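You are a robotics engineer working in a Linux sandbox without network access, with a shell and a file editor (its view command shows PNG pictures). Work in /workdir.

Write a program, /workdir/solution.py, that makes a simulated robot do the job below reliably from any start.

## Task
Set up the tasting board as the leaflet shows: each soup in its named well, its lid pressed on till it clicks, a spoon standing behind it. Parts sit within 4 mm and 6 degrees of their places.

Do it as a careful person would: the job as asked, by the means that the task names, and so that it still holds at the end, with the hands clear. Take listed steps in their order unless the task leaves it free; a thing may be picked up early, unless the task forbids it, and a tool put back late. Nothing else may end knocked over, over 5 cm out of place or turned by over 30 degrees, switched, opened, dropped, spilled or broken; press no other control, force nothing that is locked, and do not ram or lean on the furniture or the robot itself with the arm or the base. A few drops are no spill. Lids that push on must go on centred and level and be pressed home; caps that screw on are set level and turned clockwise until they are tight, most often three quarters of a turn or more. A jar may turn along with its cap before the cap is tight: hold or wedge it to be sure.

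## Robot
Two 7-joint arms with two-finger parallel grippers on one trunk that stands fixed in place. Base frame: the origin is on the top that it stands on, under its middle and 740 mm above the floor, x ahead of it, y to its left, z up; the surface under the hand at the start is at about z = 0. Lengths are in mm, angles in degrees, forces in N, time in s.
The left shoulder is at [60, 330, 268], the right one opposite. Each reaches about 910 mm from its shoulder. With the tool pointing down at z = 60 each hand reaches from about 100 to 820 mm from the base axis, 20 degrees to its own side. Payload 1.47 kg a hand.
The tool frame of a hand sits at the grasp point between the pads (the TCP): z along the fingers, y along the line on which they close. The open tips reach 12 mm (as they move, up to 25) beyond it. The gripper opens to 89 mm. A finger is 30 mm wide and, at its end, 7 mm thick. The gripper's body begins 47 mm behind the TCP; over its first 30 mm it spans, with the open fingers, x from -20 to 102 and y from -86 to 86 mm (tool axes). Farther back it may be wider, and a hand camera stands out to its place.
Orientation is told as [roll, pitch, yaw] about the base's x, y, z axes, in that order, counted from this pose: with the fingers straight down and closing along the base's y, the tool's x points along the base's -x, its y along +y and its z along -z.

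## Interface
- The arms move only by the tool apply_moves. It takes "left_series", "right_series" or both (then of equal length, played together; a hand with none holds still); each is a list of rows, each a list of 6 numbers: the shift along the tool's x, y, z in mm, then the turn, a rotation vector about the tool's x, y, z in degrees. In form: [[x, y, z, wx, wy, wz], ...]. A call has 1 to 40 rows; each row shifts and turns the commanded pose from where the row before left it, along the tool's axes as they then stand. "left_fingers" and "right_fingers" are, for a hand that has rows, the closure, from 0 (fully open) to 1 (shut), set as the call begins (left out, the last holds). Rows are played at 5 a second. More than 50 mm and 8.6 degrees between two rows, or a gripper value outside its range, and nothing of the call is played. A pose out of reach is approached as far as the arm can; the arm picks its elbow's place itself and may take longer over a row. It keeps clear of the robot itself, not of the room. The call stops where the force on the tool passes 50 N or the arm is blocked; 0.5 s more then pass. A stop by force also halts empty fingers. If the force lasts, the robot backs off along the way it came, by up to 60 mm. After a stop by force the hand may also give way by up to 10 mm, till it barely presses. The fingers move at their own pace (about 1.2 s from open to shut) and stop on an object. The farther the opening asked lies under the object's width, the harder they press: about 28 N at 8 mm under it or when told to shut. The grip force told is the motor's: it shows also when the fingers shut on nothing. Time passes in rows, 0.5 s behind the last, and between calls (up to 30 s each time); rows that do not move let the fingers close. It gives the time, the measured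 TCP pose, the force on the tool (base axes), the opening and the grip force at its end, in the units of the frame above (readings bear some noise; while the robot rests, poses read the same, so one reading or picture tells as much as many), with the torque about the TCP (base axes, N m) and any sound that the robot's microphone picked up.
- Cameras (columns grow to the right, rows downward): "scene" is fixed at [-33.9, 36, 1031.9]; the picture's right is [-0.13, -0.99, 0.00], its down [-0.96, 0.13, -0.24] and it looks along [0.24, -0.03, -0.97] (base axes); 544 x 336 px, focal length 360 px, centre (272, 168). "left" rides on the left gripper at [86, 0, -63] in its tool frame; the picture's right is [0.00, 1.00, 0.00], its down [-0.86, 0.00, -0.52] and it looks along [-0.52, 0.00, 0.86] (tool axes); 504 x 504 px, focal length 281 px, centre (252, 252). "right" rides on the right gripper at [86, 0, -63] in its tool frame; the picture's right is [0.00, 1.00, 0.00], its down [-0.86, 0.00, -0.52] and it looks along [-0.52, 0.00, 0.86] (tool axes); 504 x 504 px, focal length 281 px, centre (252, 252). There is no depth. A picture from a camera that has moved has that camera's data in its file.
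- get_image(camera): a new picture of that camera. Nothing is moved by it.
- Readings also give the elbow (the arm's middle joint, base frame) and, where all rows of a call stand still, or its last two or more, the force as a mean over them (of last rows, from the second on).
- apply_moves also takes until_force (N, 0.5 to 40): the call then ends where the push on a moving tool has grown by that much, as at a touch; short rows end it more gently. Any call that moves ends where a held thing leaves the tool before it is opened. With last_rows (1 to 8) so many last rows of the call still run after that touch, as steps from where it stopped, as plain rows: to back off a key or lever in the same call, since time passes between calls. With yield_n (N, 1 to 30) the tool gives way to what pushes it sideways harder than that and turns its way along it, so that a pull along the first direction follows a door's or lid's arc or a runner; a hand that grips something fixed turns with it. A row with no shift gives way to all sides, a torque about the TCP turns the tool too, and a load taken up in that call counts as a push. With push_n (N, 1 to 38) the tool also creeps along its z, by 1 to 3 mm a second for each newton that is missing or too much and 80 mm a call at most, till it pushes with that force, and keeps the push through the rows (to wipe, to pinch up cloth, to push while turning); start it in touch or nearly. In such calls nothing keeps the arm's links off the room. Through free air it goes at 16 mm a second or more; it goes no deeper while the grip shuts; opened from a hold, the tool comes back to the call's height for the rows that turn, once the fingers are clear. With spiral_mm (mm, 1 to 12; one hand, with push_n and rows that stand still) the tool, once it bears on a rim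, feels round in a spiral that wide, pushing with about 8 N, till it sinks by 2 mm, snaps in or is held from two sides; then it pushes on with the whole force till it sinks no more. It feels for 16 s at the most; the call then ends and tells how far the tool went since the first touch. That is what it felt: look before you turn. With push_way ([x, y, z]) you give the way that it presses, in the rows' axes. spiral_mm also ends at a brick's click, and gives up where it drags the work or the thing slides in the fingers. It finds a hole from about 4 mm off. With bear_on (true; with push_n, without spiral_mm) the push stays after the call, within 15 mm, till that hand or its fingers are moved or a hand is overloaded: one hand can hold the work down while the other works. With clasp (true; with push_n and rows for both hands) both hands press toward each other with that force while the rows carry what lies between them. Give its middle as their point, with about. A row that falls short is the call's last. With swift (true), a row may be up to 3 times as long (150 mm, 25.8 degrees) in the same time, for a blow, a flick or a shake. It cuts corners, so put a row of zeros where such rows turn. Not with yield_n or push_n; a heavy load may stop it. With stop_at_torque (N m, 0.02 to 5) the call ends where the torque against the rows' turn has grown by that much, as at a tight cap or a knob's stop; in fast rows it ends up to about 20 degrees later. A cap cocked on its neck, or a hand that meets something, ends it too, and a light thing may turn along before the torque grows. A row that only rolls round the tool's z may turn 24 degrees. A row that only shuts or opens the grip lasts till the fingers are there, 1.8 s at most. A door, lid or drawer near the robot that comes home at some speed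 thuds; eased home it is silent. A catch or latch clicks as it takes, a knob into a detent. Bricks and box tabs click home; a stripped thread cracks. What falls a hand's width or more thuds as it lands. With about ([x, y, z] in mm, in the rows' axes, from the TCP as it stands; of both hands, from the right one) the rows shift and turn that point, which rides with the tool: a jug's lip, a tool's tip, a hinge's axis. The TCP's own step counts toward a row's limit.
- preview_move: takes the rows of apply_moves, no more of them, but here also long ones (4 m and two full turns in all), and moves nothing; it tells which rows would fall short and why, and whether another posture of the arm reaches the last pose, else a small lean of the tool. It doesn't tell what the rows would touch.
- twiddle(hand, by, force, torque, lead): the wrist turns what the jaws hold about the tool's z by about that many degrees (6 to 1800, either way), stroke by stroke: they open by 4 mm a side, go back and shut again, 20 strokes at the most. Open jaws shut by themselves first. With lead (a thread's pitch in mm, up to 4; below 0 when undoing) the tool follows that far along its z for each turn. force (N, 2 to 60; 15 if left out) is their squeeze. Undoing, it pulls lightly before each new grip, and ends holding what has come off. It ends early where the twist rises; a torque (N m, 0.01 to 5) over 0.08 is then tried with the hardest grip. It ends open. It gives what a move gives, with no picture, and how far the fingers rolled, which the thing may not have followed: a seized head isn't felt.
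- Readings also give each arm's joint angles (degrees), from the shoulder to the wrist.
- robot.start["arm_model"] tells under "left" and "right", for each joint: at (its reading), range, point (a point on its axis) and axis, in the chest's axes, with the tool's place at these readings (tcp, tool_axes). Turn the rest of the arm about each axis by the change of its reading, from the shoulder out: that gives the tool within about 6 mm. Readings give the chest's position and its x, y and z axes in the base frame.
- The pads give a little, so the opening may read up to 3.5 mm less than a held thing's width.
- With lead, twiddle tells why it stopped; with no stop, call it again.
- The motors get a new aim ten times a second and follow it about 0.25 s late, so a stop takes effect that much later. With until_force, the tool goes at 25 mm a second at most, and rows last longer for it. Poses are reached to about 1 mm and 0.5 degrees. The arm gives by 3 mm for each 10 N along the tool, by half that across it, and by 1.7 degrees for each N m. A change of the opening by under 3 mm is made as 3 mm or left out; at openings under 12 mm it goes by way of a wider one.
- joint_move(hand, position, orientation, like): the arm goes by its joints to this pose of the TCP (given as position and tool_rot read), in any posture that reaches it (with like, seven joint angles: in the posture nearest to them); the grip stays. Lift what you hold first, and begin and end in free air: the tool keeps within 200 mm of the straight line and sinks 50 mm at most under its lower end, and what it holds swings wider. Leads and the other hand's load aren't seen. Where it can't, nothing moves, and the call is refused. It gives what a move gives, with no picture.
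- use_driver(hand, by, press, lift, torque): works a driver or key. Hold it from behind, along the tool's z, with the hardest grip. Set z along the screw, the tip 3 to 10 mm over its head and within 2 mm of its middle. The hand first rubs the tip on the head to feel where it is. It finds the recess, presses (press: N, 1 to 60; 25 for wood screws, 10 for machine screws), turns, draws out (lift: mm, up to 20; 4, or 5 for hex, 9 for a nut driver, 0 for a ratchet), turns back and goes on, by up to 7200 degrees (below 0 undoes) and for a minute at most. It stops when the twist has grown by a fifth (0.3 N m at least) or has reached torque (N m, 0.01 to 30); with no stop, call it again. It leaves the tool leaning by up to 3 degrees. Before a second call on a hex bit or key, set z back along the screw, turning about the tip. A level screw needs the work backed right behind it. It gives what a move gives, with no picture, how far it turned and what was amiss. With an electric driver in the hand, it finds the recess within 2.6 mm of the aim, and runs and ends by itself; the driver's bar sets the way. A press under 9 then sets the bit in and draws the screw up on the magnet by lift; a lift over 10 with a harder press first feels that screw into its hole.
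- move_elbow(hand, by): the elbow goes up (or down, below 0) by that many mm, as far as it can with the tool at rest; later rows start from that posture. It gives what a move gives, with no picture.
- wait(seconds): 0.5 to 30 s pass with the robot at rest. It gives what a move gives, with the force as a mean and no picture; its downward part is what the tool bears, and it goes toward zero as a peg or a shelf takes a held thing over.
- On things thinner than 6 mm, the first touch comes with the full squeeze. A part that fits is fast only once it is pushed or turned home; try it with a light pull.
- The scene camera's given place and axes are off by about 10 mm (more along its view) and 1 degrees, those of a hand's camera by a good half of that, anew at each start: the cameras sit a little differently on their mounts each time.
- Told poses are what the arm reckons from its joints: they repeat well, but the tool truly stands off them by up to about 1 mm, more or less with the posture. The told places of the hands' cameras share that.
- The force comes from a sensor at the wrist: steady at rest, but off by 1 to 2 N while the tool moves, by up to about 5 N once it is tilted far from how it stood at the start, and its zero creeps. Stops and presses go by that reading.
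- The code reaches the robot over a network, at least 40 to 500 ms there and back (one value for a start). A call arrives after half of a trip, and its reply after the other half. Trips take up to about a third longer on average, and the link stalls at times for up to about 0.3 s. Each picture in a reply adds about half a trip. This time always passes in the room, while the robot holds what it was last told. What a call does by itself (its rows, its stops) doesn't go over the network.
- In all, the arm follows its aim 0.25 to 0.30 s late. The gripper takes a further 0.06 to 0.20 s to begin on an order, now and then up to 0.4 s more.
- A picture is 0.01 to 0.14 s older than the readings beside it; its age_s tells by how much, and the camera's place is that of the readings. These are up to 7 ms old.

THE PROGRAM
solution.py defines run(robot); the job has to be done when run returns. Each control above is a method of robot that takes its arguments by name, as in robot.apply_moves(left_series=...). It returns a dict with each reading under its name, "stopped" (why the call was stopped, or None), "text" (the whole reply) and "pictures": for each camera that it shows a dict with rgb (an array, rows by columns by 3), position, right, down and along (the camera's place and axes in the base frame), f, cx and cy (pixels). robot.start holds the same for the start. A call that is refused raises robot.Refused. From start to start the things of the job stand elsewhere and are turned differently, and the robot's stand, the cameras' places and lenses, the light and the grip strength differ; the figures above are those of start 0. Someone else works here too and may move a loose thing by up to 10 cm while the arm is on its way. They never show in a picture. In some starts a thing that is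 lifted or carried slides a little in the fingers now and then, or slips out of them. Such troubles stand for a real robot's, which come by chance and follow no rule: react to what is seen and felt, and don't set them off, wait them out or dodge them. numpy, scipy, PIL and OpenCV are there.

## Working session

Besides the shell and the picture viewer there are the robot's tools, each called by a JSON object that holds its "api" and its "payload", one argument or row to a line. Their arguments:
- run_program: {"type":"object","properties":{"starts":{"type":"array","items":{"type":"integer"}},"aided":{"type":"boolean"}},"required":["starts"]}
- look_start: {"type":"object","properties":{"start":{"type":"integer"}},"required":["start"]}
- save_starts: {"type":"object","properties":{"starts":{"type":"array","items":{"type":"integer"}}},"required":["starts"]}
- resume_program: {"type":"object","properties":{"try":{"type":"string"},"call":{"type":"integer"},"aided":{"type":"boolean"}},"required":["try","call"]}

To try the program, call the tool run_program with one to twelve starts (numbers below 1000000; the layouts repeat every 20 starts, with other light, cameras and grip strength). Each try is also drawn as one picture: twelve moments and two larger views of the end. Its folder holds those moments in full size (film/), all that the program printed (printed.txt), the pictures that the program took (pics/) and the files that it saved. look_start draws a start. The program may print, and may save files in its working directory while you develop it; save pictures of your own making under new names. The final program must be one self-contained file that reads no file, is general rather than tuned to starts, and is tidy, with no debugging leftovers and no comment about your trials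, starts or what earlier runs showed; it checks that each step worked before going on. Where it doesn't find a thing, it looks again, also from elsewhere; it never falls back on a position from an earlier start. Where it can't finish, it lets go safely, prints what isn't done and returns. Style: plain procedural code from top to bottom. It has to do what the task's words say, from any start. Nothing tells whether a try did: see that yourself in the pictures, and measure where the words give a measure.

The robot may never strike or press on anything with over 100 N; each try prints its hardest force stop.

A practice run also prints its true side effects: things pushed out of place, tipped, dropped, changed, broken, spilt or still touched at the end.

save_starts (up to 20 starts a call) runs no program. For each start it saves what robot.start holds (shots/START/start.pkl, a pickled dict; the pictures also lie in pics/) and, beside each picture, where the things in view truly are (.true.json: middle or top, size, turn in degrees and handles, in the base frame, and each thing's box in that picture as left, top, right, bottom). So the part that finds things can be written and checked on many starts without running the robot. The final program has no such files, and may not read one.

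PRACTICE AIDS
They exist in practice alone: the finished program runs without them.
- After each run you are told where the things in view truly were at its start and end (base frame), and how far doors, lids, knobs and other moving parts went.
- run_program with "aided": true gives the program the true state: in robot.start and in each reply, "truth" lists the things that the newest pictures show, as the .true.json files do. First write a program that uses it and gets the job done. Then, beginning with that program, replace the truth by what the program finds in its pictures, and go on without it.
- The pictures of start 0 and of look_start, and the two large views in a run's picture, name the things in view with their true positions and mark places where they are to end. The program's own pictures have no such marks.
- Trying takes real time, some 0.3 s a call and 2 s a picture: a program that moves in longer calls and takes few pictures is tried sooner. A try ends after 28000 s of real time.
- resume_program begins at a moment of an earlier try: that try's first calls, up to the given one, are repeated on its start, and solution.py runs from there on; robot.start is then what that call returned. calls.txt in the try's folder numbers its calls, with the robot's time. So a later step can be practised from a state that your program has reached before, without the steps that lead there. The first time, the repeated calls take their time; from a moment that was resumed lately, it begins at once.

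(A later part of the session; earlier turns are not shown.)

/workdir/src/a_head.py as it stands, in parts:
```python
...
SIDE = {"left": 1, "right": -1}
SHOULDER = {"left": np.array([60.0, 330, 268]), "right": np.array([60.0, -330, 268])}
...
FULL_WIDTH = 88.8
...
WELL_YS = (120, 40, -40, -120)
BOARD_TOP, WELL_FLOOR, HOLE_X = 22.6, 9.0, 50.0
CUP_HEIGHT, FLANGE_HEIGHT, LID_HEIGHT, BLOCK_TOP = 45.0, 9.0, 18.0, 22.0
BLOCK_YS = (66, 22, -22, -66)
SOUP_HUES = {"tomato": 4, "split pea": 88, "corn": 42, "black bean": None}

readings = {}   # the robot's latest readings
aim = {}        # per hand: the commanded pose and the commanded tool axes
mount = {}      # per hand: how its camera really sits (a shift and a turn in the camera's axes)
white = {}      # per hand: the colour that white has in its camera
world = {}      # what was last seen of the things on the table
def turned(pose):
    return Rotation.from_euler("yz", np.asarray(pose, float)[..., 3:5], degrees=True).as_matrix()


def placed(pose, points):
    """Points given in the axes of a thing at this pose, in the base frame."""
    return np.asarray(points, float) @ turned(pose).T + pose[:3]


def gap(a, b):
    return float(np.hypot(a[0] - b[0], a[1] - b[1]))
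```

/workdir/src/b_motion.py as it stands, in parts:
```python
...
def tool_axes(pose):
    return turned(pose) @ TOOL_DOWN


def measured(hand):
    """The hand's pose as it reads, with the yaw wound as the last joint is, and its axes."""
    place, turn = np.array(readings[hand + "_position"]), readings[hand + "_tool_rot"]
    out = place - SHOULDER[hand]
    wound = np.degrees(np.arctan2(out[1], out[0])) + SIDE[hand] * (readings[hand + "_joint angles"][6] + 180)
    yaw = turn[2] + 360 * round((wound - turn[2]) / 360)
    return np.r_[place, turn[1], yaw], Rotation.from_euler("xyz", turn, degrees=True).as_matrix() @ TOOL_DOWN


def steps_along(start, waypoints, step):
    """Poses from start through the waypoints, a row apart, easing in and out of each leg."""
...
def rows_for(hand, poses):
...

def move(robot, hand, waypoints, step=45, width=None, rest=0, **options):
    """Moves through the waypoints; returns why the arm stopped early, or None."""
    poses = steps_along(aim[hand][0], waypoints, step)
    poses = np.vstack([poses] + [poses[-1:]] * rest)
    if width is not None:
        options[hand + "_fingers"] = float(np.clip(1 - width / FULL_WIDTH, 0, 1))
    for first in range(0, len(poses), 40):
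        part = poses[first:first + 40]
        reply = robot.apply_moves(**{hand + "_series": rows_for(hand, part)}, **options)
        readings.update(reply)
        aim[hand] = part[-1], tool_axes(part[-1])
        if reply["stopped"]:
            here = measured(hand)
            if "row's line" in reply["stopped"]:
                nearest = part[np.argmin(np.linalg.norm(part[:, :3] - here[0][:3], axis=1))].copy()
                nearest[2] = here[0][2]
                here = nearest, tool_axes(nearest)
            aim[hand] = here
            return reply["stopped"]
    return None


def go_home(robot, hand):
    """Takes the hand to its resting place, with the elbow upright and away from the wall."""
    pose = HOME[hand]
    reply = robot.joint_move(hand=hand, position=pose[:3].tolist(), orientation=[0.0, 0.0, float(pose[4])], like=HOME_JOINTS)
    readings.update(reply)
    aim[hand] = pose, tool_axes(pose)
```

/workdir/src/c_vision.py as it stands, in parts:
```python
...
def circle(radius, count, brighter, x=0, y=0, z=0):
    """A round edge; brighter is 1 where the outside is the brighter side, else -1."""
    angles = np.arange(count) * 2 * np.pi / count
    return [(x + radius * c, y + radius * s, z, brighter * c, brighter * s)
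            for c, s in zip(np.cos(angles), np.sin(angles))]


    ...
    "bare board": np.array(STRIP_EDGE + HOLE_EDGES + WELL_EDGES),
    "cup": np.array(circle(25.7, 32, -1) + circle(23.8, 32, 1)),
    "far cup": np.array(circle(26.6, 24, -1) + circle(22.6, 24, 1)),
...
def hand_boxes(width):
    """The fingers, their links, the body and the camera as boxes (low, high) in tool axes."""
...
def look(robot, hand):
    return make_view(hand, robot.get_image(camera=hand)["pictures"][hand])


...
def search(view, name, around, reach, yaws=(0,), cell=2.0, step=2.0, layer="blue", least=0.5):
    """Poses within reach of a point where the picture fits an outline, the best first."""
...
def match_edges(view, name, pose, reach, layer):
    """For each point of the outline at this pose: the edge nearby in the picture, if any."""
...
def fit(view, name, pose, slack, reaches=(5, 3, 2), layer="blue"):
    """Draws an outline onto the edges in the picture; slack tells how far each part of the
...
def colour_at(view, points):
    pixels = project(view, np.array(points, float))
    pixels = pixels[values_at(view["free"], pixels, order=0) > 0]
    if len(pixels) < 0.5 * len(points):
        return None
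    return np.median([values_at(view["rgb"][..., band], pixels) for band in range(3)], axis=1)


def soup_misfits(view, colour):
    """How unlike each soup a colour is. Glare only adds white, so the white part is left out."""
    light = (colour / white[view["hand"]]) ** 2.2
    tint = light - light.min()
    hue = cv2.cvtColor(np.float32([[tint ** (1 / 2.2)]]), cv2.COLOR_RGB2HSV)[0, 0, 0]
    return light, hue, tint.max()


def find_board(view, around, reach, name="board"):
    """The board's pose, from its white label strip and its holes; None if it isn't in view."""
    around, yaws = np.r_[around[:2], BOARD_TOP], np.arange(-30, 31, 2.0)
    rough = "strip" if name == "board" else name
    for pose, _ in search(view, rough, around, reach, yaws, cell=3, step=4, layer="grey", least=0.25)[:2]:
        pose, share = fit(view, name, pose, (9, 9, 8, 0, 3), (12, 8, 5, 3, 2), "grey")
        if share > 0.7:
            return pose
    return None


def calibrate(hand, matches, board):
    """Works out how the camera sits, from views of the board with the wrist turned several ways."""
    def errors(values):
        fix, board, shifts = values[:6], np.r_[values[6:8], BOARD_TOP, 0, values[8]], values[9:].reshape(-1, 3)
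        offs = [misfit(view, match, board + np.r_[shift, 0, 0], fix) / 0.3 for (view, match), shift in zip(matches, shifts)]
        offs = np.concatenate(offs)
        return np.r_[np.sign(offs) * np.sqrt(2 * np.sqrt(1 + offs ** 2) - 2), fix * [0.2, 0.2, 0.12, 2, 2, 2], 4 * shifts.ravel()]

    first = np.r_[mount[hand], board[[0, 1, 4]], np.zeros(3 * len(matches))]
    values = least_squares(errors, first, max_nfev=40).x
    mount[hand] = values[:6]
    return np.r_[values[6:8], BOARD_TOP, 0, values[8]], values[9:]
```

```bash
cd /workdir && python3 - <<'EOF'
s=open('src/a_head.py').read()
s=s.replace('''CUP_HEIGHT, FLANGE_HEIGHT, LID_HEIGHT, BLOCK_TOP = 45.0, 9.0, 18.0, 22.0
BLOCK_YS = (66, 22, -22, -66)
SOUP_HUES = {"tomato": 4, "split pea": 88, "corn": 42, "black bean": None}
''','''TABLE_HALF, TABLE_BACK = 600, 265   # the free top, counted from the board in its middle
BLOCK_YS = (66, 22, -22, -66)
SOUP_HUES = {"tomato": 15, "corn": 51, "split pea": 75}
DARK_SOUP = "black bean"

# A thing's pose is that of its marked point: a cup's rim, a lid's flange, a spoon's lower end.
# Per kind: that point's height where the thing is fetched and where it belongs, how far
# the TCP stands above it in the grip, the opening before the grip, the opening asked for,
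# the thing's width, and the height of the TCP while it is carried.
KINDS = {
    "cup": {"from": 44.2, "to": 53.2, "above": 6.0, "open": 70, "shut": 46, "width": 50, "carry": 125},
    "lid": {"from": 7.4, "to": 56.6, "above": 27.0, "open": 52, "shut": 28, "width": 37, "carry": 145},
    "spoon": {"from": 6.0, "to": 9.0, "above": 73.0, "open": 30, "shut": 0, "width": 6, "carry": 190},
}
BLOCK_TOP = 22.0
''')
s+='''class Stuck(Exception):
    """The job cannot go on; the text tells why."""


'''
open('src/a_head.py','w').write(s)

s=open('src/c_vision.py').read()
a=s.index('def soup_misfits');b=s.index('def find_board')
s=s[:a]+'''def soup_of(view, colour, backdrop):
    """Which soup has this colour. Glare only adds white, so the white part is left out."""
    light, around = (np.array([colour, backdrop]) / white[view["hand"]]) ** 2.2
    tint = light - light.min()
    if tint.max() < 0.25 * around.max():
        return DARK_SOUP
    hue = cv2.cvtColor(np.float32([[tint ** (1 / 2.2)]]), cv2.COLOR_RGB2HSV)[0, 0, 0]
    return min(SOUP_HUES, key=lambda soup: abs((hue - SOUP_HUES[soup] + 180) % 360 - 180))


def soup_in(view, cup):
    colour = colour_at(view, placed(cup, np.array(circle(6, 8, 1) + circle(11, 8, 1))[:, :3]))
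    return None if colour is None else soup_of(view, colour, np.median(view["rgb"][view["free"] > 0], axis=0))


'''+s[b:]
s=s.replace("    return np.r_[values[6:8], BOARD_TOP, 0, values[8]], values[9:]","    return np.r_[values[6:8], BOARD_TOP, 0, values[8]]")
s=s.replace('''    "cup": np.array(''','''    "well": np.array(circle(20.7, 32, 1)),
    "hole": np.array(circle(3.6, 20, 1)),
    "cup": np.array(''')
s+='''def on_board(x, y, z):
    board = world["board"]
    return np.r_[placed(board, [x, y, 0])[:2], z, 0, board[4]]


def in_block(y):
    block = world["block"]
    return np.r_[placed(block, [0, y, 0])[:2], KINDS["spoon"]["from"], 0, block[4]]


def loose(pose):
    """Whether a place lies on the free top: not on the board, nor among the stock behind."""
    x, y, _ = (pose[:3] - world["board"][:3]) @ turned(world["board"])
    middle = world["middle"]
    return (abs(x) > 63 or abs(y) > 165) and 0 < pose[0] < middle[0] + TABLE_BACK and abs(pose[1] - middle[1]) < TABLE_HALF


def find_block(view, around, reach):
    fits = [fit(view, "block", pose, (4, 4, 0, 0, 3))
            for pose, _ in search(view, "block", np.r_[around[:2], BLOCK_TOP], reach, np.arange(-90, 90, 5.0), 3, 5, least=0.7)[:3]]
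    fits = [(share, pose) for pose, share in fits if share > 0.8 and loose(pose)]
    return max(fits, key=lambda pair: pair[0])[1] if fits else None


def notice(view, around, reach):
    """Notes the loose cups and lids that the view shows within reach of a point."""
    for pose, _ in search(view, "far cup", np.r_[around[:2], KINDS["cup"]["from"]], reach, cell=1, least=0.65):
        soup = soup_in(view, pose)
        if soup and loose(pose):
            world["cups"] = {name: cup for name, cup in world["cups"].items() if gap(cup, pose) > 25} | {soup: pose}
    for pose, _ in search(view, "lid", np.r_[around[:2], KINDS["lid"]["from"]], reach, step=4, least=0.7):
        pose, share = fit(view, "lid", pose, (4, 4, 0, 0, 0))
        colour = colour_at(view, placed(pose, np.array(circle(24, 16, 1))[:, :3]))
        pale = colour is not None and np.ptp(np.log(colour / white[view["hand"]])) < 0.25
        if share > 0.85 and pale and loose(pose):
            world["lids"] = [lid for lid in world["lids"] if gap(lid, pose) > 35] + [pose]


'''
open('src/c_vision.py','w').write(s)

s=open('src/b_motion.py').read()
s=s[:s.index('def move(')]+'''def move(robot, hand, waypoints, step=45, width=None, rest=0, **options):
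    """Moves through the waypoints; returns why the arm stopped early, or None."""
    poses = steps_along(aim[hand][0], waypoints, step)
    poses = np.vstack([poses] + [poses[-1:]] * rest)
    if width is not None:
        options[hand + "_fingers"] = float(np.clip(1 - width / FULL_WIDTH, 0, 1))
    for first in range(0, len(poses), 40):
        part = poses[first:first + 40]
        reply = robot.apply_moves(**{hand + "_series": rows_for(hand, part)}, **options)
        readings.update(reply)
        aim[hand] = part[-1], tool_axes(part[-1])
        stopped = reply["stopped"] or ("out of reach" if "out of reach" in reply["text"] else None)
        if stopped:
            here = measured(hand)
            if "row's line" in stopped:
                nearest = part[np.argmin(np.linalg.norm(part[:, :3] - here[0][:3], axis=1))].copy()
                nearest[2] = here[0][2]
                here = nearest, tool_axes(nearest)
            aim[hand] = here
            return stopped
    return None


def at_height(pose, z):
    return np.r_[pose[:2], z, pose[3:]]


def set_fingers(robot, hand, width):
    move(robot, hand, [aim[hand][0]], width=width)
    return readings[hand + "_gripper_width"]


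def rise(robot, hand, z, step=30):
    """Goes straight up to that height, if the hand is lower."""
    pose = aim[hand][0]
    return move(robot, hand, [at_height(pose, z)], step) if pose[2] < z else None


def lower(robot, hand, pose, force):
    """Goes gently down to a pose, taking out what the arm lags sideways; stops at a touch."""
    lag = np.clip(aim[hand][0][:2] - measured(hand)[0][:2], -1.5, 1.5)
    return move(robot, hand, [pose + np.r_[lag, 0, 0, 0]], step=4, until_force=force)


def travel(robot, hand, pose, height, step=45, width=None):
    """Goes to a pose at that height or above, by way of the open middle of the table."""
    other = "left" if hand == "right" else "right"
    if gap(aim[other][0], parking(other)) > 10:
        park(robot, other)
    start, end = (at_height(place, max(place[2], height)) for place in (aim[hand][0], pose))
    way = [start, end, pose]
    if gap(start, end) > 60 or abs(start[4] - end[4]) > 20:
        way[1:1] = [np.r_[np.clip(place[0], 270, world["middle"][0] + 55), place[1:]] for place in (start, end)]
    way = [place for place, last in zip(way, [aim[hand][0]] + way) if np.abs(place - last).max() > 0.01]
    return move(robot, hand, way or [pose], step, width)


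def parking(hand):
    side = SIDE[hand]
    return np.array([350, side * max(side * world["middle"][1] + 400, 340), 330, 0, side * 90.0])


def park(robot, hand):
    """Takes the hand aside and sets the elbow upright, which keeps it away from the wall."""
    pose, here = parking(hand), aim[hand][0]
    clear = np.r_[np.clip(here[0], 270, world["middle"][0] + 55), here[1], max(here[2], 260), here[3:]]
    if np.abs(clear - here).max() > 1:
        move(robot, hand, [at_height(here, max(here[2], 190)), clear])
    joints = [-SIDE[hand] * bearing(hand, pose), -25, 0, 125, 0, 80, winding(hand, pose) - 180]
    readings.update(robot.joint_move(hand=hand, position=pose[:3].tolist(), orientation=[0.0, 0.0, float(pose[4])], like=joints))
    aim[hand] = pose, tool_axes(pose)


'''
s=s.replace('''def measured(hand):''','''def bearing(hand, pose):
    out = np.asarray(pose)[..., :2] - SHOULDER[hand][:2]
    return np.degrees(np.arctan2(out[..., 1], out[..., 0]))


def winding(hand, pose):
    """How far the last joint is turned, from 0 at one end of its range to 360 at the other."""
    return SIDE[hand] * (np.asarray(pose)[..., 4] - bearing(hand, pose))


def within_reach(hand, poses):
    """Whether the arm takes these poses neither stretched, folded nor wound to its end."""
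    along = tool_axes(poses)[..., 2]
    flange = poses[..., :3] - 247 * along - SHOULDER[hand]
    depth = (flange * along).sum(axis=-1)
    span = np.hypot(depth, np.sqrt((flange ** 2).sum(axis=-1) - depth ** 2) - 76)
    return (span > 122) & (span < 630) & (np.abs(winding(hand, poses) - 180) < 145)


def measured(hand):''')
s=s.replace('''    out = place - SHOULDER[hand]
    wound = np.degrees(np.arctan2(out[1], out[0])) + SIDE''','''    wound = bearing(hand, place) + SIDE''')
open('src/b_motion.py','w').write(s)
EOF
cat > src/d_plan.py <<'EOF'
# ---------------------------------------------------------------- choosing a grip

def obstacles():
    """What stands on the table, as upright posts (x, y, radius, height)."""
    middle = world["middle"]
    posts = [(*shoulder[:2], 55, 500) for shoulder in SHOULDER.values()] + [(15, 0, 55, 500)]
    posts += [(x, middle[1] + TABLE_HALF + 100, 100, 500) for x in range(0, 800, 50)]
    posts += [(middle[0] + TABLE_BACK + 50, middle[1] + y, 50, 120) for y in range(-TABLE_HALF, TABLE_HALF, 40)]
    posts += [(*placed(world["leaflet"], [x, y, 0])[:2], 12, 1.75 * x + 10)
              for x in range(10, 170, 20) for y in range(-200, 201, 20)]
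    posts += [(*on_board(x, y, 0)[:2], 18, BOARD_TOP) for x in (-47, 47) for y in range(-150, 151, 25)]
    posts += [(*cup[:2], 26, 45) for cup in world["cups"].values()] + [(*lid[:2], 28, 14) for lid in world["lids"]]
    for kind, y in world["done"]:
        posts.append((*on_board(HOLE_X, y, 0)[:2], 9, 100) if kind == "spoon" else (*on_board(0, y, 0)[:2], 28, 60))
    if world["block"] is not None:
        posts += [(*in_block(y)[:2], 26, BLOCK_TOP) for y in BLOCK_YS] + [(*in_block(y)[:2], 9, 97) for y in world["spoons"]]
    return np.array(posts, float)


def tightness(poses, width, spot):
    """How far the hand at each pose falls short of a good gap to all but the thing at the spot."""
    points = np.vstack([list(product(*(np.linspace(low, high, int((high - low) / 28) + 2) for low, high in box.T)))
                        for box in hand_boxes(width)])
    points = np.einsum("nij,pj->npi", tool_axes(poses), points[points[:, 2] > -200]) + poses[:, None, :3]
    distances = np.hypot(*(obstacles()[:, :2] - spot[:2]).T)
    least = np.full(len(poses), 30.0)
    for x, y, radius, height in obstacles()[(distances > 12) & (distances < 300)]:
        beside, over = np.hypot(points[..., 0] - x, points[..., 1] - y) - radius, points[..., 2] - height
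        least = np.minimum(least, np.maximum(beside, over).min(axis=1))
    return 30 - least


def grip_poses(kind, spot, pitch, yaws):
    """Poses of the hand with a thing at that spot between its fingers."""
    poses = np.array([[*spot[:2], spot[2] + KINDS[kind]["above"], pitch, yaw] for yaw in yaws])
    if kind == "lid":
        poses[:, 2] += 14 * abs(np.sin(np.radians(pitch))) - 24 * (1 - np.cos(np.radians(pitch)))
        poses[:, :3] -= 14 * tool_axes(poses)[..., 2] * [1, 1, 0]
    return poses


def choose_grip(kind, spots, target):
    """The best way to take one of the things at these spots to the target: the hand, the spot,
    and the hand's poses at both ends. Upright is best; near a shoulder the hand has to lean."""
    best, least = None, np.inf
    usual = "left" if kind == "cup" else "right"
    pitches = {"cup": (0, -8, -16, -24, 12), "lid": (0, -6, -12, -18), "spoon": (0, 10, 20, -10)}[kind]
    turns = np.arange(-360, 361, 180.0) + 90 if kind == "spoon" else np.arange(-360, 361, 15.0)
    for pitch, hand, spot in product(pitches, SIDE, spots):
        cost = abs(pitch) + 12 * (hand != usual)
        picks, puts = (grip_poses(kind, end, pitch, turns + (kind == "spoon") * end[4]) for end in (spot, target))
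        picks = picks[within_reach(hand, picks) & within_reach(hand, picks + [0, 0, 100, 0, 0])]
        puts = puts[within_reach(hand, puts) & within_reach(hand, puts + [0, 0, 90, 0, 0])
                    & (within_reach(hand, puts * [1, 1, 1, 0, 1]) | (kind != "lid"))]
        if cost >= least or not len(picks) or not len(puts):
            continue
        pick_costs, put_costs = (0.1 * tightness(poses, KINDS[kind]["open"], end) ** 2 + 0.02 * np.abs(winding(hand, poses) - 140)
                                 for poses, end in ((picks, spot), (puts, target)))
        swing = puts[None, :, 4] - picks[:, None, 4]
        costs = cost + pick_costs[:, None] + put_costs + 0.03 * np.abs(swing)
        if kind == "spoon":
            costs[np.cos(np.radians(swing - target[4] + spot[4])) < 0] = np.inf
        if costs.min() < least:
            first, second = np.unravel_index(costs.argmin(), costs.shape)
            best, least = (hand, spot, picks[first], puts[second]), costs.min()
    if best is None:
        raise Stuck(f"no hand can take the {kind} to its place")
    return best


EOF
cat > src/e_job.py <<'EOF'
# ---------------------------------------------------------------- getting to know the table

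def read_labels(view):
    """Sets the camera's white from the label strip and reads which soup each well is for."""
    margins = [(x, y, 0.4) for x in (-56.7, -31.3) for y in range(-150, 151, 10)]
    paper = colour_at(view, placed(world["board"], margins))
    bars = [colour_at(view, placed(world["board"], [(-36.5, y + along, 0.4) for along in range(-30, 31, 5)])) for y in WELL_YS]
    if paper is not None:
        white[view["hand"]] = paper
        soups = [soup_of(view, bar, 0.7 * paper) for bar in bars if bar is not None]
        if len(set(soups)) == len(WELL_YS):
            world["soups"] = dict(zip(WELL_YS, soups))


def meet_board(robot, hand):
    """Finds the board from above, and learns from closer views how the hand's camera sits."""
    side = SIDE[hand]
    for x, y in ((370, 50), (340, -90), (340, 190), (280, 50)):
        pose = np.array([x, y, 310, 0, 0.0])
        pose[4] = side * max(0, 45 - winding(hand, pose))
        travel(robot, hand, pose, 310)
        wide = look(robot, hand)
        board = find_board(wide, pose, 260, "bare board")
        if board is not None:
            break
    else:
        raise Stuck("the board is nowhere to be seen")
    if "board" not in world:
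        world["middle"] = board[:2]
    matches = [(wide, match_edges(wide, "bare board", board, 2, "grey"))]
    world["board"] = calibrate(hand, matches, board)
    for wound in (50, 130, 210, 90, 170, 250):
        yaw = bearing(hand, world["board"]) + side * wound
        pose = np.r_[on_board(-30, side * 20, 0)[:2] + 40 * turned([0, 0, 0, 0, yaw])[:2, 0], 140, 0, yaw]
        travel(robot, hand, pose, 140)
        view = look(robot, hand)
        board = find_board(view, world["board"], 30, "bare board")
        if board is not None:
            matches.append((view, match_edges(view, "bare board", board, 2, "grey")))
            world["board"] = calibrate(hand, matches, board)
        if len(matches) == 4:
            break
    else:
        raise Stuck("the board cannot be made out from close by")
    for view, _ in matches[::-1]:
        read_labels(view)
    for pose, _ in search(wide, "leaflet", on_board(130, 0, 0), 90, np.arange(-16, 17, 2.0), 3, 6, least=0.9)[:1]:
        world["leaflet"] = pose


def survey(robot, hand, enough, least=1):
    """Looks over the hand's side of the table from one place after another, till enough is known."""
    side, (x, y) = SIDE[hand], world["middle"]
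    spots = [(340, 60, 300, 150), (380, 200, 300, 90), (350, 340, 300, 140), (x + 40, 280, 280, 50),
             (x, 60, 280, 20), (290, -40, 250, 190), (290, 180, 220, 200), (330, 380, 220, 90)]
    for count, (ahead, aside, height, yaw) in enumerate(spots, 1):
        pose = np.array([ahead, y + side * aside, height, 0, side * yaw])
        if not within_reach(hand, pose):
            continue
        travel(robot, hand, pose, 200, width=FULL_WIDTH)
        view = look(robot, hand)
        notice(view, pose, 380)
        if hand == "right" and world["block"] is None:
            world["block"] = find_block(view, pose, 330)
        if count >= least and enough():
            return True
    return False


def spots_of(kind, y):
    """Where the things lie that could serve the well at y."""
    if kind == "cup":
        return [cup for soup, cup in world["cups"].items() if soup == world["soups"][y]]
    if kind == "lid":
        return world["lids"]
    return [] if world["block"] is None else [in_block(place) for place in world["spoons"]]


def forget(kind, spot):
    if kind == "cup":
        world["cups"] = {soup: cup for soup, cup in world["cups"].items() if gap(cup, spot) > 25}
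    elif kind == "lid":
        world["lids"] = [lid for lid in world["lids"] if gap(lid, spot) > 25]
    else:
        world["spoons"] = [y for y in world["spoons"] if gap(in_block(y), spot) > 15]


def target_of(kind, y):
    return on_board(HOLE_X if kind == "spoon" else 0, y, KINDS[kind]["to"])


# ---------------------------------------------------------------- fetching

def sight(view, kind, spot, y):
    """The exact pose of the thing expected at the spot, or None if it isn't there."""
    if kind == "spoon":
        place = min(BLOCK_YS, key=lambda place: gap(in_block(place), spot))
        block, share = fit(view, "block", world["block"], (4, 4, 0, 0, 2), (9, 5, 3, 2))
        world["block"] = block if share > 0.6 else find_block(view, spot, 200)
        return in_block(place) if share > 0.6 else None
    notice(view, spot, 170)
    pose, share = fit(view, kind, min(spots_of(kind, y) or [spot], key=lambda known: gap(known, spot)), (3, 3, 0, 0, 0))
    if share > 0.6 and (kind == "lid" or soup_in(view, pose) == world["soups"][y]):
        return pose if gap(pose, spot) < 15 else None
    forget(kind, spot)
    return None


def holds(hand, kind):
    return abs(readings[hand + "_gripper_width"] - KINDS[kind]["width"]) < 4.5


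def fetch(robot, kind, y):
    """Picks up a thing for the well at y. Returns the hand, its pose for setting the thing
    down and the thing's marked point in tool axes, or None if it has to be tried again."""
    size = KINDS[kind]
    for hand in ("left", "right") if kind == "cup" else ("right", "left"):
        if not spots_of(kind, y):
            survey(robot, hand, lambda: spots_of(kind, y))
    if not spots_of(kind, y):
        raise Stuck(f"no {kind} can be found for the {world['soups'][y]} soup")
    hand, spot, pick, put = choose_grip(kind, spots_of(kind, y), target_of(kind, y))
    hover = at_height(pick, pick[2] + 55)
    if travel(robot, hand, hover, max(size["carry"], 150), width=size["open"]):
        return None
    for height in (hover[2], hover[2] - 20):
        if height < hover[2]:
            move(robot, hand, [at_height(pick, height)], 10)
        seen = sight(look(robot, hand), kind, spot, y)
        if seen is None:
            return None
        spot, pick = seen, grip_poses(kind, seen, pick[3], [pick[4] + (seen[4] - spot[4]) * (kind == "spoon")])[0]
    lower(robot, hand, at_height(pick, pick[2] + 24), 4) or lower(robot, hand, pick, 4)
    grip, axes = measured(hand)
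    if grip[2] < pick[2] + 4:
        set_fingers(robot, hand, size["shut"])
    if not holds(hand, kind):
        set_fingers(robot, hand, size["open"])
        rise(robot, hand, hover[2])
        return None
    forget(kind, spot)
    return hand, put, (spot[:3] - grip[:3]) @ axes * [1, 0, 1]


# ---------------------------------------------------------------- setting down

def pose_for(point, held, put):
    """The hand's pose, turned as put, that brings the held thing's marked point to a point."""
    return np.r_[point[:3] - tool_axes(put) @ held, put[3:]]


def set_cup(robot, hand, y, put, held):
    view = look(robot, hand)
    well, share = fit(view, "well", on_board(0, y, BOARD_TOP), (2, 2, 0, 0, 0), layer="grey")
    note("well", well - on_board(0, y, BOARD_TOP), share)
    seat = pose_for(at_height(well, KINDS["cup"]["to"]), held, put)
    move(robot, hand, [at_height(seat, seat[2] + 24)], 15)
    lower(robot, hand, at_height(seat, seat[2] - 6), 3)
    note("seat", measured(hand)[0] - seat)
    set_fingers(robot, hand, 64)
    rise(robot, hand, seat[2] + 55)
    look(robot, hand)
    return True


def set_lid(robot, hand, y, put, held):
    view = look(robot, hand)
    cup, share = fit(view, "cup", target_of("cup", y), (2, 2, 0, 0, 0))
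    note("cup", cup - target_of("cup", y), share)
    seat = pose_for(at_height(cup, KINDS["lid"]["to"]), held, put)
    move(robot, hand, [at_height(seat, seat[2] + 24)], 15)
    lower(robot, hand, at_height(seat, seat[2] + 10), 3) or lower(robot, hand, at_height(seat, seat[2] - 6), 3)
    note("seat", measured(hand)[0] - seat)
    set_fingers(robot, hand, 45)
    rise(robot, hand, seat[2] + 25)
    over = np.r_[cup[:2], KINDS["lid"]["to"] + 60, 0, put[4]]
    move(robot, hand, [over], 20)
    lid, share = fit(look(robot, hand), "lid", at_height(cup, KINDS["lid"]["to"]), (3, 3, 0, 0, 0))
    note("lid", lid - cup, share)
    move(robot, hand, [at_height(over, KINDS["lid"]["to"] + 42)], 10)
    lower(robot, hand, at_height(over, KINDS["lid"]["to"] + 20), 4)
    touch = aim[hand][0]
    for force in (12, 20, 27, 33, 38):
        move(robot, hand, [touch], rest=5, push_n=force)
        if "snap" in readings["text"]:
            break
    rise(robot, hand, touch[2] + 60, 15)
    aim[hand] = measured(hand)
    look(robot, hand)
    return True


def set_spoon(robot, hand, y, put, held):
    seat = pose_for(target_of("spoon", y), held, put)
    move(robot, hand, [at_height(seat, seat[2] + 34)], 20)
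    view = look(robot, hand)
    hole, share = fit(view, "hole", on_board(HOLE_X, y, BOARD_TOP), (2, 2, 0, 0, 0), layer="grey")
    note("hole", hole - on_board(HOLE_X, y, BOARD_TOP), share)
    seat = pose_for(at_height(hole, WELL_FLOOR), held, put)
    lower(robot, hand, at_height(seat, seat[2] + 20), 2.5) or lower(robot, hand, at_height(seat, seat[2] - 6), 2.5)
    note("seat", measured(hand)[0] - seat)
    look(robot, hand)
    if measured(hand)[0][2] > seat[2] + 7:
        move(robot, hand, [aim[hand][0]], rest=5, push_n=8, spiral_mm=4)
        note("seat", measured(hand)[0] - seat)
    set_fingers(robot, hand, 26)
    rise(robot, hand, seat[2] + 60)
    aim[hand] = measured(hand)
    look(robot, hand)
    return True


def serve(robot, kind, y):
    """Brings one thing to its place at the well at y, trying again where a step fails."""
    for _ in range(8):
        fetched = fetch(robot, kind, y)
        if fetched is None:
            continue
        hand, put, held = fetched
        carry = KINDS[kind]["carry"]
        if not rise(robot, hand, carry, 20):
            look(robot, hand)
            travel(robot, hand, at_height(put, carry), carry, 30)
        if not holds(hand, kind):
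            look(robot, hand)
            set_fingers(robot, hand, KINDS[kind]["open"])
            rise(robot, hand, carry + 30)
            look(robot, hand)
            if kind == "spoon":
                world["spoons"] = list(BLOCK_YS)
                return
            continue
        if {"cup": set_cup, "lid": set_lid, "spoon": set_spoon}[kind](robot, hand, y, put, held):
            world["done"].append((kind, y))
            return
    raise Stuck(f"the {kind} for the {world['soups'][y]} soup would not go into its place")


def run(robot):
    readings.update(robot.start)
    world.update(middle=np.array([370.0, 0]), cups={}, lids=[], block=None, spoons=list(BLOCK_YS), done=[])
    for hand in SIDE:
        aim[hand], mount[hand], white[hand] = measured(hand), np.zeros(6), np.ones(3)
    meet_board(robot, "right")
    survey(robot, "right", lambda: len(world["lids"]) >= 4 and world["block"] is not None, least=2)
    meet_board(robot, "left")
    survey(robot, "left", lambda: len(world["cups"]) >= 4, least=2)
    for kind, y in product(KINDS, WELL_YS):
        serve(robot, kind, y)
    for hand in SIDE:
        park(robot, hand)
EOF
cat > src/z_dev.py <<'EOF'


# ---- development wrapper
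import pickle, time, traceback
np.set_printoptions(precision=1, suppress=True, linewidth=200)
LOG = open('log.txt', 'w')
DEV = {'n': 0, 'pic': 0, 'el': -999, 'truth': []}
def note(*a):
    print('   #', *[round(float(x), 2) if isinstance(x, (float, np.floating)) else x for x in a], file=LOG, flush=True)
def _near(r, h):
    p = readings[h + '_position']
    T = [t for t in r.get('truth') or [] if gap(t['centre'], p) < 30 and 'board' not in t['name'] and 'block' not in t['name']]
    return ' | '.join(f"{t['name'].split()[0] if 'soup' in t['name'] else t['name'].split()[1]} d{(np.array(t['centre']) - p).round(1).tolist()} z{t['foot_top_z']} yaw{t['yaw']} tilt{t['tilt']}" for t in T)
class Proxy:
    def __init__(s, robot): s.r = robot; s.start = robot.start; s.Refused = robot.Refused
    def __getattr__(s, name):
        def call(**k):
            r = getattr(s.r, name)(**k); DEV['n'] += 1
            h = k.get('hand') or k.get('camera') or ('left' if 'left_series' in k else 'right')
            if name == 'get_image':
                DEV['pic'] += 1
                pickle.dump({'pic': r['pictures'][h], 'r': {a: b for a, b in readings.items() if a not in ('pictures', 'arm_model', 'truth')}, 'truth': r.get('truth'), 'mount': dict(mount), 'white': dict(white), 'world': world, 'tag': DEV.get('tag')}, open(f"{h[0]}{DEV['n']:03d}.pkl", 'wb'))
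                print(DEV['n'], h[0], 'PIC', _near(r, h), file=LOG, flush=True)
            elif h + '_position' in r:
                DEV['el'] = max(DEV['el'], r['left_elbow'][1] - world['middle'][1])
                extra = [l[:170] for l in r['text'].split('\n') if not l.startswith(('left_', 'right_', 'chest', 't:', 'left joints', 'right joints', 'stops so', 'head'))]
                extra = ['TOUCH' if 'as much as was asked' in l else l for l in extra]
                print(DEV['n'], h[0], name[:5], {a: (round(b, 2) if isinstance(b, float) else b) for a, b in k.items() if 'series' not in a and a not in ('hand', 'position', 'orientation', 'like')} or '', r[h + '_position'], r[h + '_tool_rot'], 'F', r[h + '_ft_force'], 'w', r[h + '_gripper_width'], 'q', [round(a) for a in r[h + '_joint angles']], 't', r['t'], extra or '', file=LOG, flush=True)
            return r
        return call
def _trace(name, tag=False):
    f = globals()[name]
    def g(*a, **k):
        args = [x for x in a if isinstance(x, (str, int))]
        if tag: DEV['tag'] = (name, *args); print('==', name, *args, file=LOG, flush=True)
        t0 = time.process_time(); r = f(*a, **k)
        if not tag: note(name, *args, '->', r, 'cpu', time.process_time() - t0)
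        return r
    globals()[name] = g
for _n in ('serve', 'survey', 'meet_board', 'set_cup', 'set_lid', 'set_spoon', 'fetch'): _trace(_n, True)
for _n in ('choose_grip', 'sight'): _trace(_n)
_run = run
def run(robot):
    try: _run(Proxy(robot))
    except Exception: traceback.print_exc(file=LOG); print(traceback.format_exc()[-400:])
    note('mount', mount, 'elbow-by', DEV['el'], world)
    print('elbow', round(DEV['el']), 'done', len(world['done']))
EOF
cat > build.sh <<'EOF'
#!/bin/sh
cd /workdir
cat src/a_head.py src/b_motion.py src/c_vision.py src/d_plan.py src/e_job.py > solution.py
[ "$1" = final ] || cat src/z_dev.py >> solution.py
python3 -m py_compile solution.py && wc -l solution.py
EOF
chmod +x build.sh && ./build.sh
```

```text
798 solution.py
```

{"api": "run_program", "payload": {
  "starts": [4],
  "aided": true
}}

```text
start 4: the program ran to its end; ended at 403 s after 272 calls; force stops 0; side effects: none; picture: runs/011_start4/film.png
truly, at the start (base frame, mm): tomato soup sample middle [551.0, 342.0, 23.0], turned 120.0 degrees; split pea soup sample middle [381.0, 390.0, 23.0], turned -42.0 degrees; corn soup sample middle [242.0, 290.0, 23.0], turned 140.0 degrees; black bean soup sample middle [265.0, 153.0, 23.0], turned 93.0 degrees; tasting spoon middle [486.0, -220.0, 52.0], turned -85.0 degrees; tasting spoon middle [490.0, -264.0, 52.0], turned -85.0 degrees; tasting spoon middle [493.0, -308.0, 52.0], turned -85.0 degrees; tasting spoon middle [497.0, -352.0, 52.0], turned -85.0 degrees; dome lid middle [268.0, -110.0, 9.0], turned -156.0 degrees; dome lid middle [195.0, -195.0, 9.0], turned 86.0 degrees; dome lid middle [338.0, -212.0, 9.0], turned -107.0 degrees; dome lid middle [387.0, -332.0, 9.0], turned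 73.0 degrees; tasting board middle [419.0, 42.0, 12.0], turned -90.0 degrees; spoon block middle [491.0, -286.0, 11.0], turned -85.0 degrees; leaflet middle [656.0, 22.0, 133.0], turned -97.0 degrees
truly, at the end (base frame, mm): tomato soup sample middle [459.0, 330.0, 22.0], turned -122.0 degrees; split pea soup sample middle [418.0, 83.0, 32.0], turned -45.0 degrees; corn soup sample middle [418.0, 3.0, 32.0], turned 138.0 degrees; black bean soup sample middle [418.0, -77.0, 32.0], turned 96.0 degrees; tasting spoon middle [468.0, 162.0, 55.0], turned -89.0 degrees; tasting spoon middle [468.0, 82.0, 55.0], turned -91.0 degrees; tasting spoon middle [468.0, 2.0, 55.0], turned -89.0 degrees; tasting spoon middle [473.0, -80.0, 55.0], turned -90.0 degrees; dome lid middle [418.0, 83.0, 57.0], turned -155.0 degrees; dome lid middle [418.0, -77.0, 57.0], turned 86.0 degrees; dome lid middle [420.0, 164.0, 32.0], turned -104.0 degrees; dome lid middle [418.0, 3.0, 57.0], turned 74.0 degrees; spoon block middle [490.0, -286.0, 11.0], turned -84.0 degrees
elbow 317 done 12
```

```bash
cd /workdir && awk '/== serve cup 120/{p=1} /== serve cup -40/{p=0} p' runs/011_start4/log.txt | cut -c1-260 | sed 's/np.float64//g'
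```

```text
== serve cup 120
== fetch cup 120
   # choose_grip cup -> ('left', array([551. , 342.7,  44.2,   0. ,   0. ]), array([551. , 342.7,  50.2,   0. ,  90. ]), array([417.8, 162.9,  59.2,   0. ,  90. ])) cpu 0.09
32 l apply {'left_fingers': 0.21} [550.4, 343.1, 104.2] [-0.1, 0.2, 90.0] F [0.0, 0.0, 0.1] w 69.8 q [11, 14, -13, 122, 5, 45, -95] t 54.0 
33 l PIC tomato d[0.6, -1.1, -81.2] z[0.0, 45.0] yaw120.0 tilt0
   # sight cup 120 -> [550.7 343.1  44.2   0.    0. ] cpu 0.05
34 l apply  [550.6, 342.8, 84.6] [-0.1, 0.2, 89.9] F [-0.1, -0.2, 0.2] w 69.8 q [11, 16, -12, 123, 5, 42, -96] t 55.8 
35 l PIC tomato d[0.4, -0.8, -61.6] z[0.0, 45.0] yaw120.0 tilt0
   # sight cup 120 -> [550.7 343.3  44.2   0.    0. ] cpu 0.05
36 l apply {'until_force': 4} [549.8, 343.5, 73.5] [-0.1, 0.2, 89.9] F [-0.1, -0.3, 0.1] w 69.8 q [10, 17, -12, 123, 6, 40, -96] t 57.3 
37 l apply {'until_force': 4} [551.2, 343.6, 49.3] [-0.1, 0.2, 89.9] F [0.0, -0.1, 0.2] w 69.8 q [10, 20, -11, 124, 7, 37, -97] t 59.3 
38 l apply {'left_fingers': 0.48} [551.4, 343.6, 49.5] [-0.1, 0.2, 89.9] F [0.0, -0.2, 0.2] w 49.9 q [10, 20, -11, 124, 7, 37, -97] t 61.3 
39 l apply  [551.3, 343.6, 125.2] [0.1, -0.1, 90.0] F [-0.2, 0.0, -0.3] w 49.9 q [10, 12, -12, 121, 3, 48, -94] t 63.1 
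40 l PIC tomato d[0.7, -1.6, -27.2] z[75.0, 121.0] yaw120.0 tilt0
41 l apply  [431.5, 213.2, 124.6] [0.1, -0.2, 90.0] F [0.1, -0.1, 0.2] w 46.0 q [19, -6, -2, 142, 0, 44, -72] t 66.2 ['stopped in row 12 (left hand): the held thing left the tool; the commanded pose is now the measured one']
== set_cup left 120
42 l PIC 
   # well [ 0.1 -0.3  0.   0.   0. ] 1.0
43 l apply  [417.3, 163.1, 82.2] [0.2, -0.2, 90.0] F [0.1, -0.1, 0.2] w 46.0 q [22, 0, 3, 144, 0, 36, -65] t 68.4 
44 l apply {'until_force': 3} [418.1, 162.4, 52.0] [0.2, -0.2, 90.0] F [0.0, -0.1, 0.3] w 46.0 q [22, 5, 3, 144, -1, 31, -64] t 70.6 
   # seat [ 0.2 -0.5 -6.3 -0.2  0. ]
45 l apply {'left_fingers': 0.28} [418.1, 162.4, 52.1] [0.1, -0.2, 90.0] F [0.0, -0.2, 0.3] w 64.0 q [22, 5, 3, 144, -1, 31, -64] t 71.8 
46 l apply  [418.3, 162.7, 112.8] [0.1, -0.1, 90.0] F [-0.1, -0.1, 0.2] w 64.0 q [22, -4, 3, 142, 0, 42, -65] t 73.5 
47 l PIC 
== serve cup 40
== fetch cup 40
   # choose_grip cup -> ('left', array([380. , 390.7,  44.2,   0. ,   0. ]), array([380. , 390.7,  50.2,   0. , 120. ]), array([418.1,  82.9,  59.2,   0. , 120. ])) cpu 0.06
48 l apply {'left_fingers': 0.21} [379.9, 391.3, 105.0] [-0.1, -0.1, 120.0] F [0.0, -0.1, 0.5] w 69.8 q [3, -16, -14, 156, -6, 40, -66] t 76.5 
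49 l PIC split d[1.1, -1.3, -82.0] z[0.0, 45.0] yaw-42.0 tilt0
   # sight cup 40 -> [380.5 390.5  44.2   0.    0. ] cpu 0.05
50 l apply  [380.3, 390.9, 84.8] [-0.1, -0.1, 120.0] F [0.1, -0.1, 0.2] w 69.8 q [3, -13, -15, 157, -6, 36, -66] t 78.3 
51 l PIC split d[0.7, -0.9, -61.8] z[0.0, 45.0] yaw-42.0 tilt0
   # sight cup 40 -> [380.7 390.7  44.2   0.    0. ] cpu 0.05
52 l apply {'until_force': 4} [380.7, 391.1, 73.7] [-0.1, -0.2, 119.9] F [-0.1, -0.2, 0.3] w 69.8 q [4, -11, -15, 157, -6, 33, -67] t 79.8 
53 l apply {'until_force': 4} [380.8, 391.1, 49.9] [-0.1, -0.1, 120.0] F [0.0, -0.2, 0.3] w 69.8 q [4, -6, -16, 158, -4, 27, -68] t 81.8 
54 l apply {'left_fingers': 0.48} [380.8, 391.1, 50.0] [-0.1, -0.1, 120.0] F [0.0, 0.0, 0.7] w 50.3 q [4, -6, -16, 158, -4, 28, -68] t 83.5 
55 l apply  [380.9, 390.8, 124.8] [-0.1, -0.1, 119.9] F [0.1, -0.2, -0.5] w 50.3 q [3, -19, -14, 154, -7, 44, -66] t 85.3 
56 l PIC split d[1.1, -0.8, -27.8] z[75.0, 120.0] yaw-42.0 tilt0
57 l apply  [418.0, 83.6, 124.7] [-0.2, -0.2, 119.9] F [0.2, 0.0, -0.4] w 49.9 q [23, 2, 12, 133, -1, 45, -25] t 88.9 
== set_cup left 40
58 l PIC split d[0.0, -0.6, -27.7] z[75.0, 120.0] yaw-45.0 tilt0
   # well [0.1 0.  0.  0.  0. ] 0.84
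59 l apply  [417.5, 83.9, 82.1] [-0.2, -0.2, 120.0] F [0.1, -0.2, -0.3] w 49.9 q [23, 7, 12, 135, -3, 38, -23] t 90.7 
60 l apply {'until_force': 3} [417.7, 83.5, 58.8] [-0.2, -0.2, 120.0] F [-0.3, 0.1, 0.7] w 49.9 q [23, 10, 12, 136, -4, 34, -22] t 93.0 ['TOUCH']
   # seat [-0.4  0.4 -0.1 -0.2  0. ]
61 l apply {'left_fingers': 0.28} [417.7, 83.5, 58.8] [-0.2, -0.2, 120.0] F [0.1, -0.1, 0.1] w 64.0 q [23, 10, 12, 136, -4, 34, -22] t 94.2 
62 l apply  [417.9, 83.1, 114.9] [-0.2, -0.1, 120.0] F [-0.1, -0.1, 0.1] w 64.0 q [22, 3, 12, 134, -1, 43, -24] t 95.6 
63 l PIC split d[0.1, -0.1, -82.9] z[9.0, 54.0] yaw-45.0 tilt0
```

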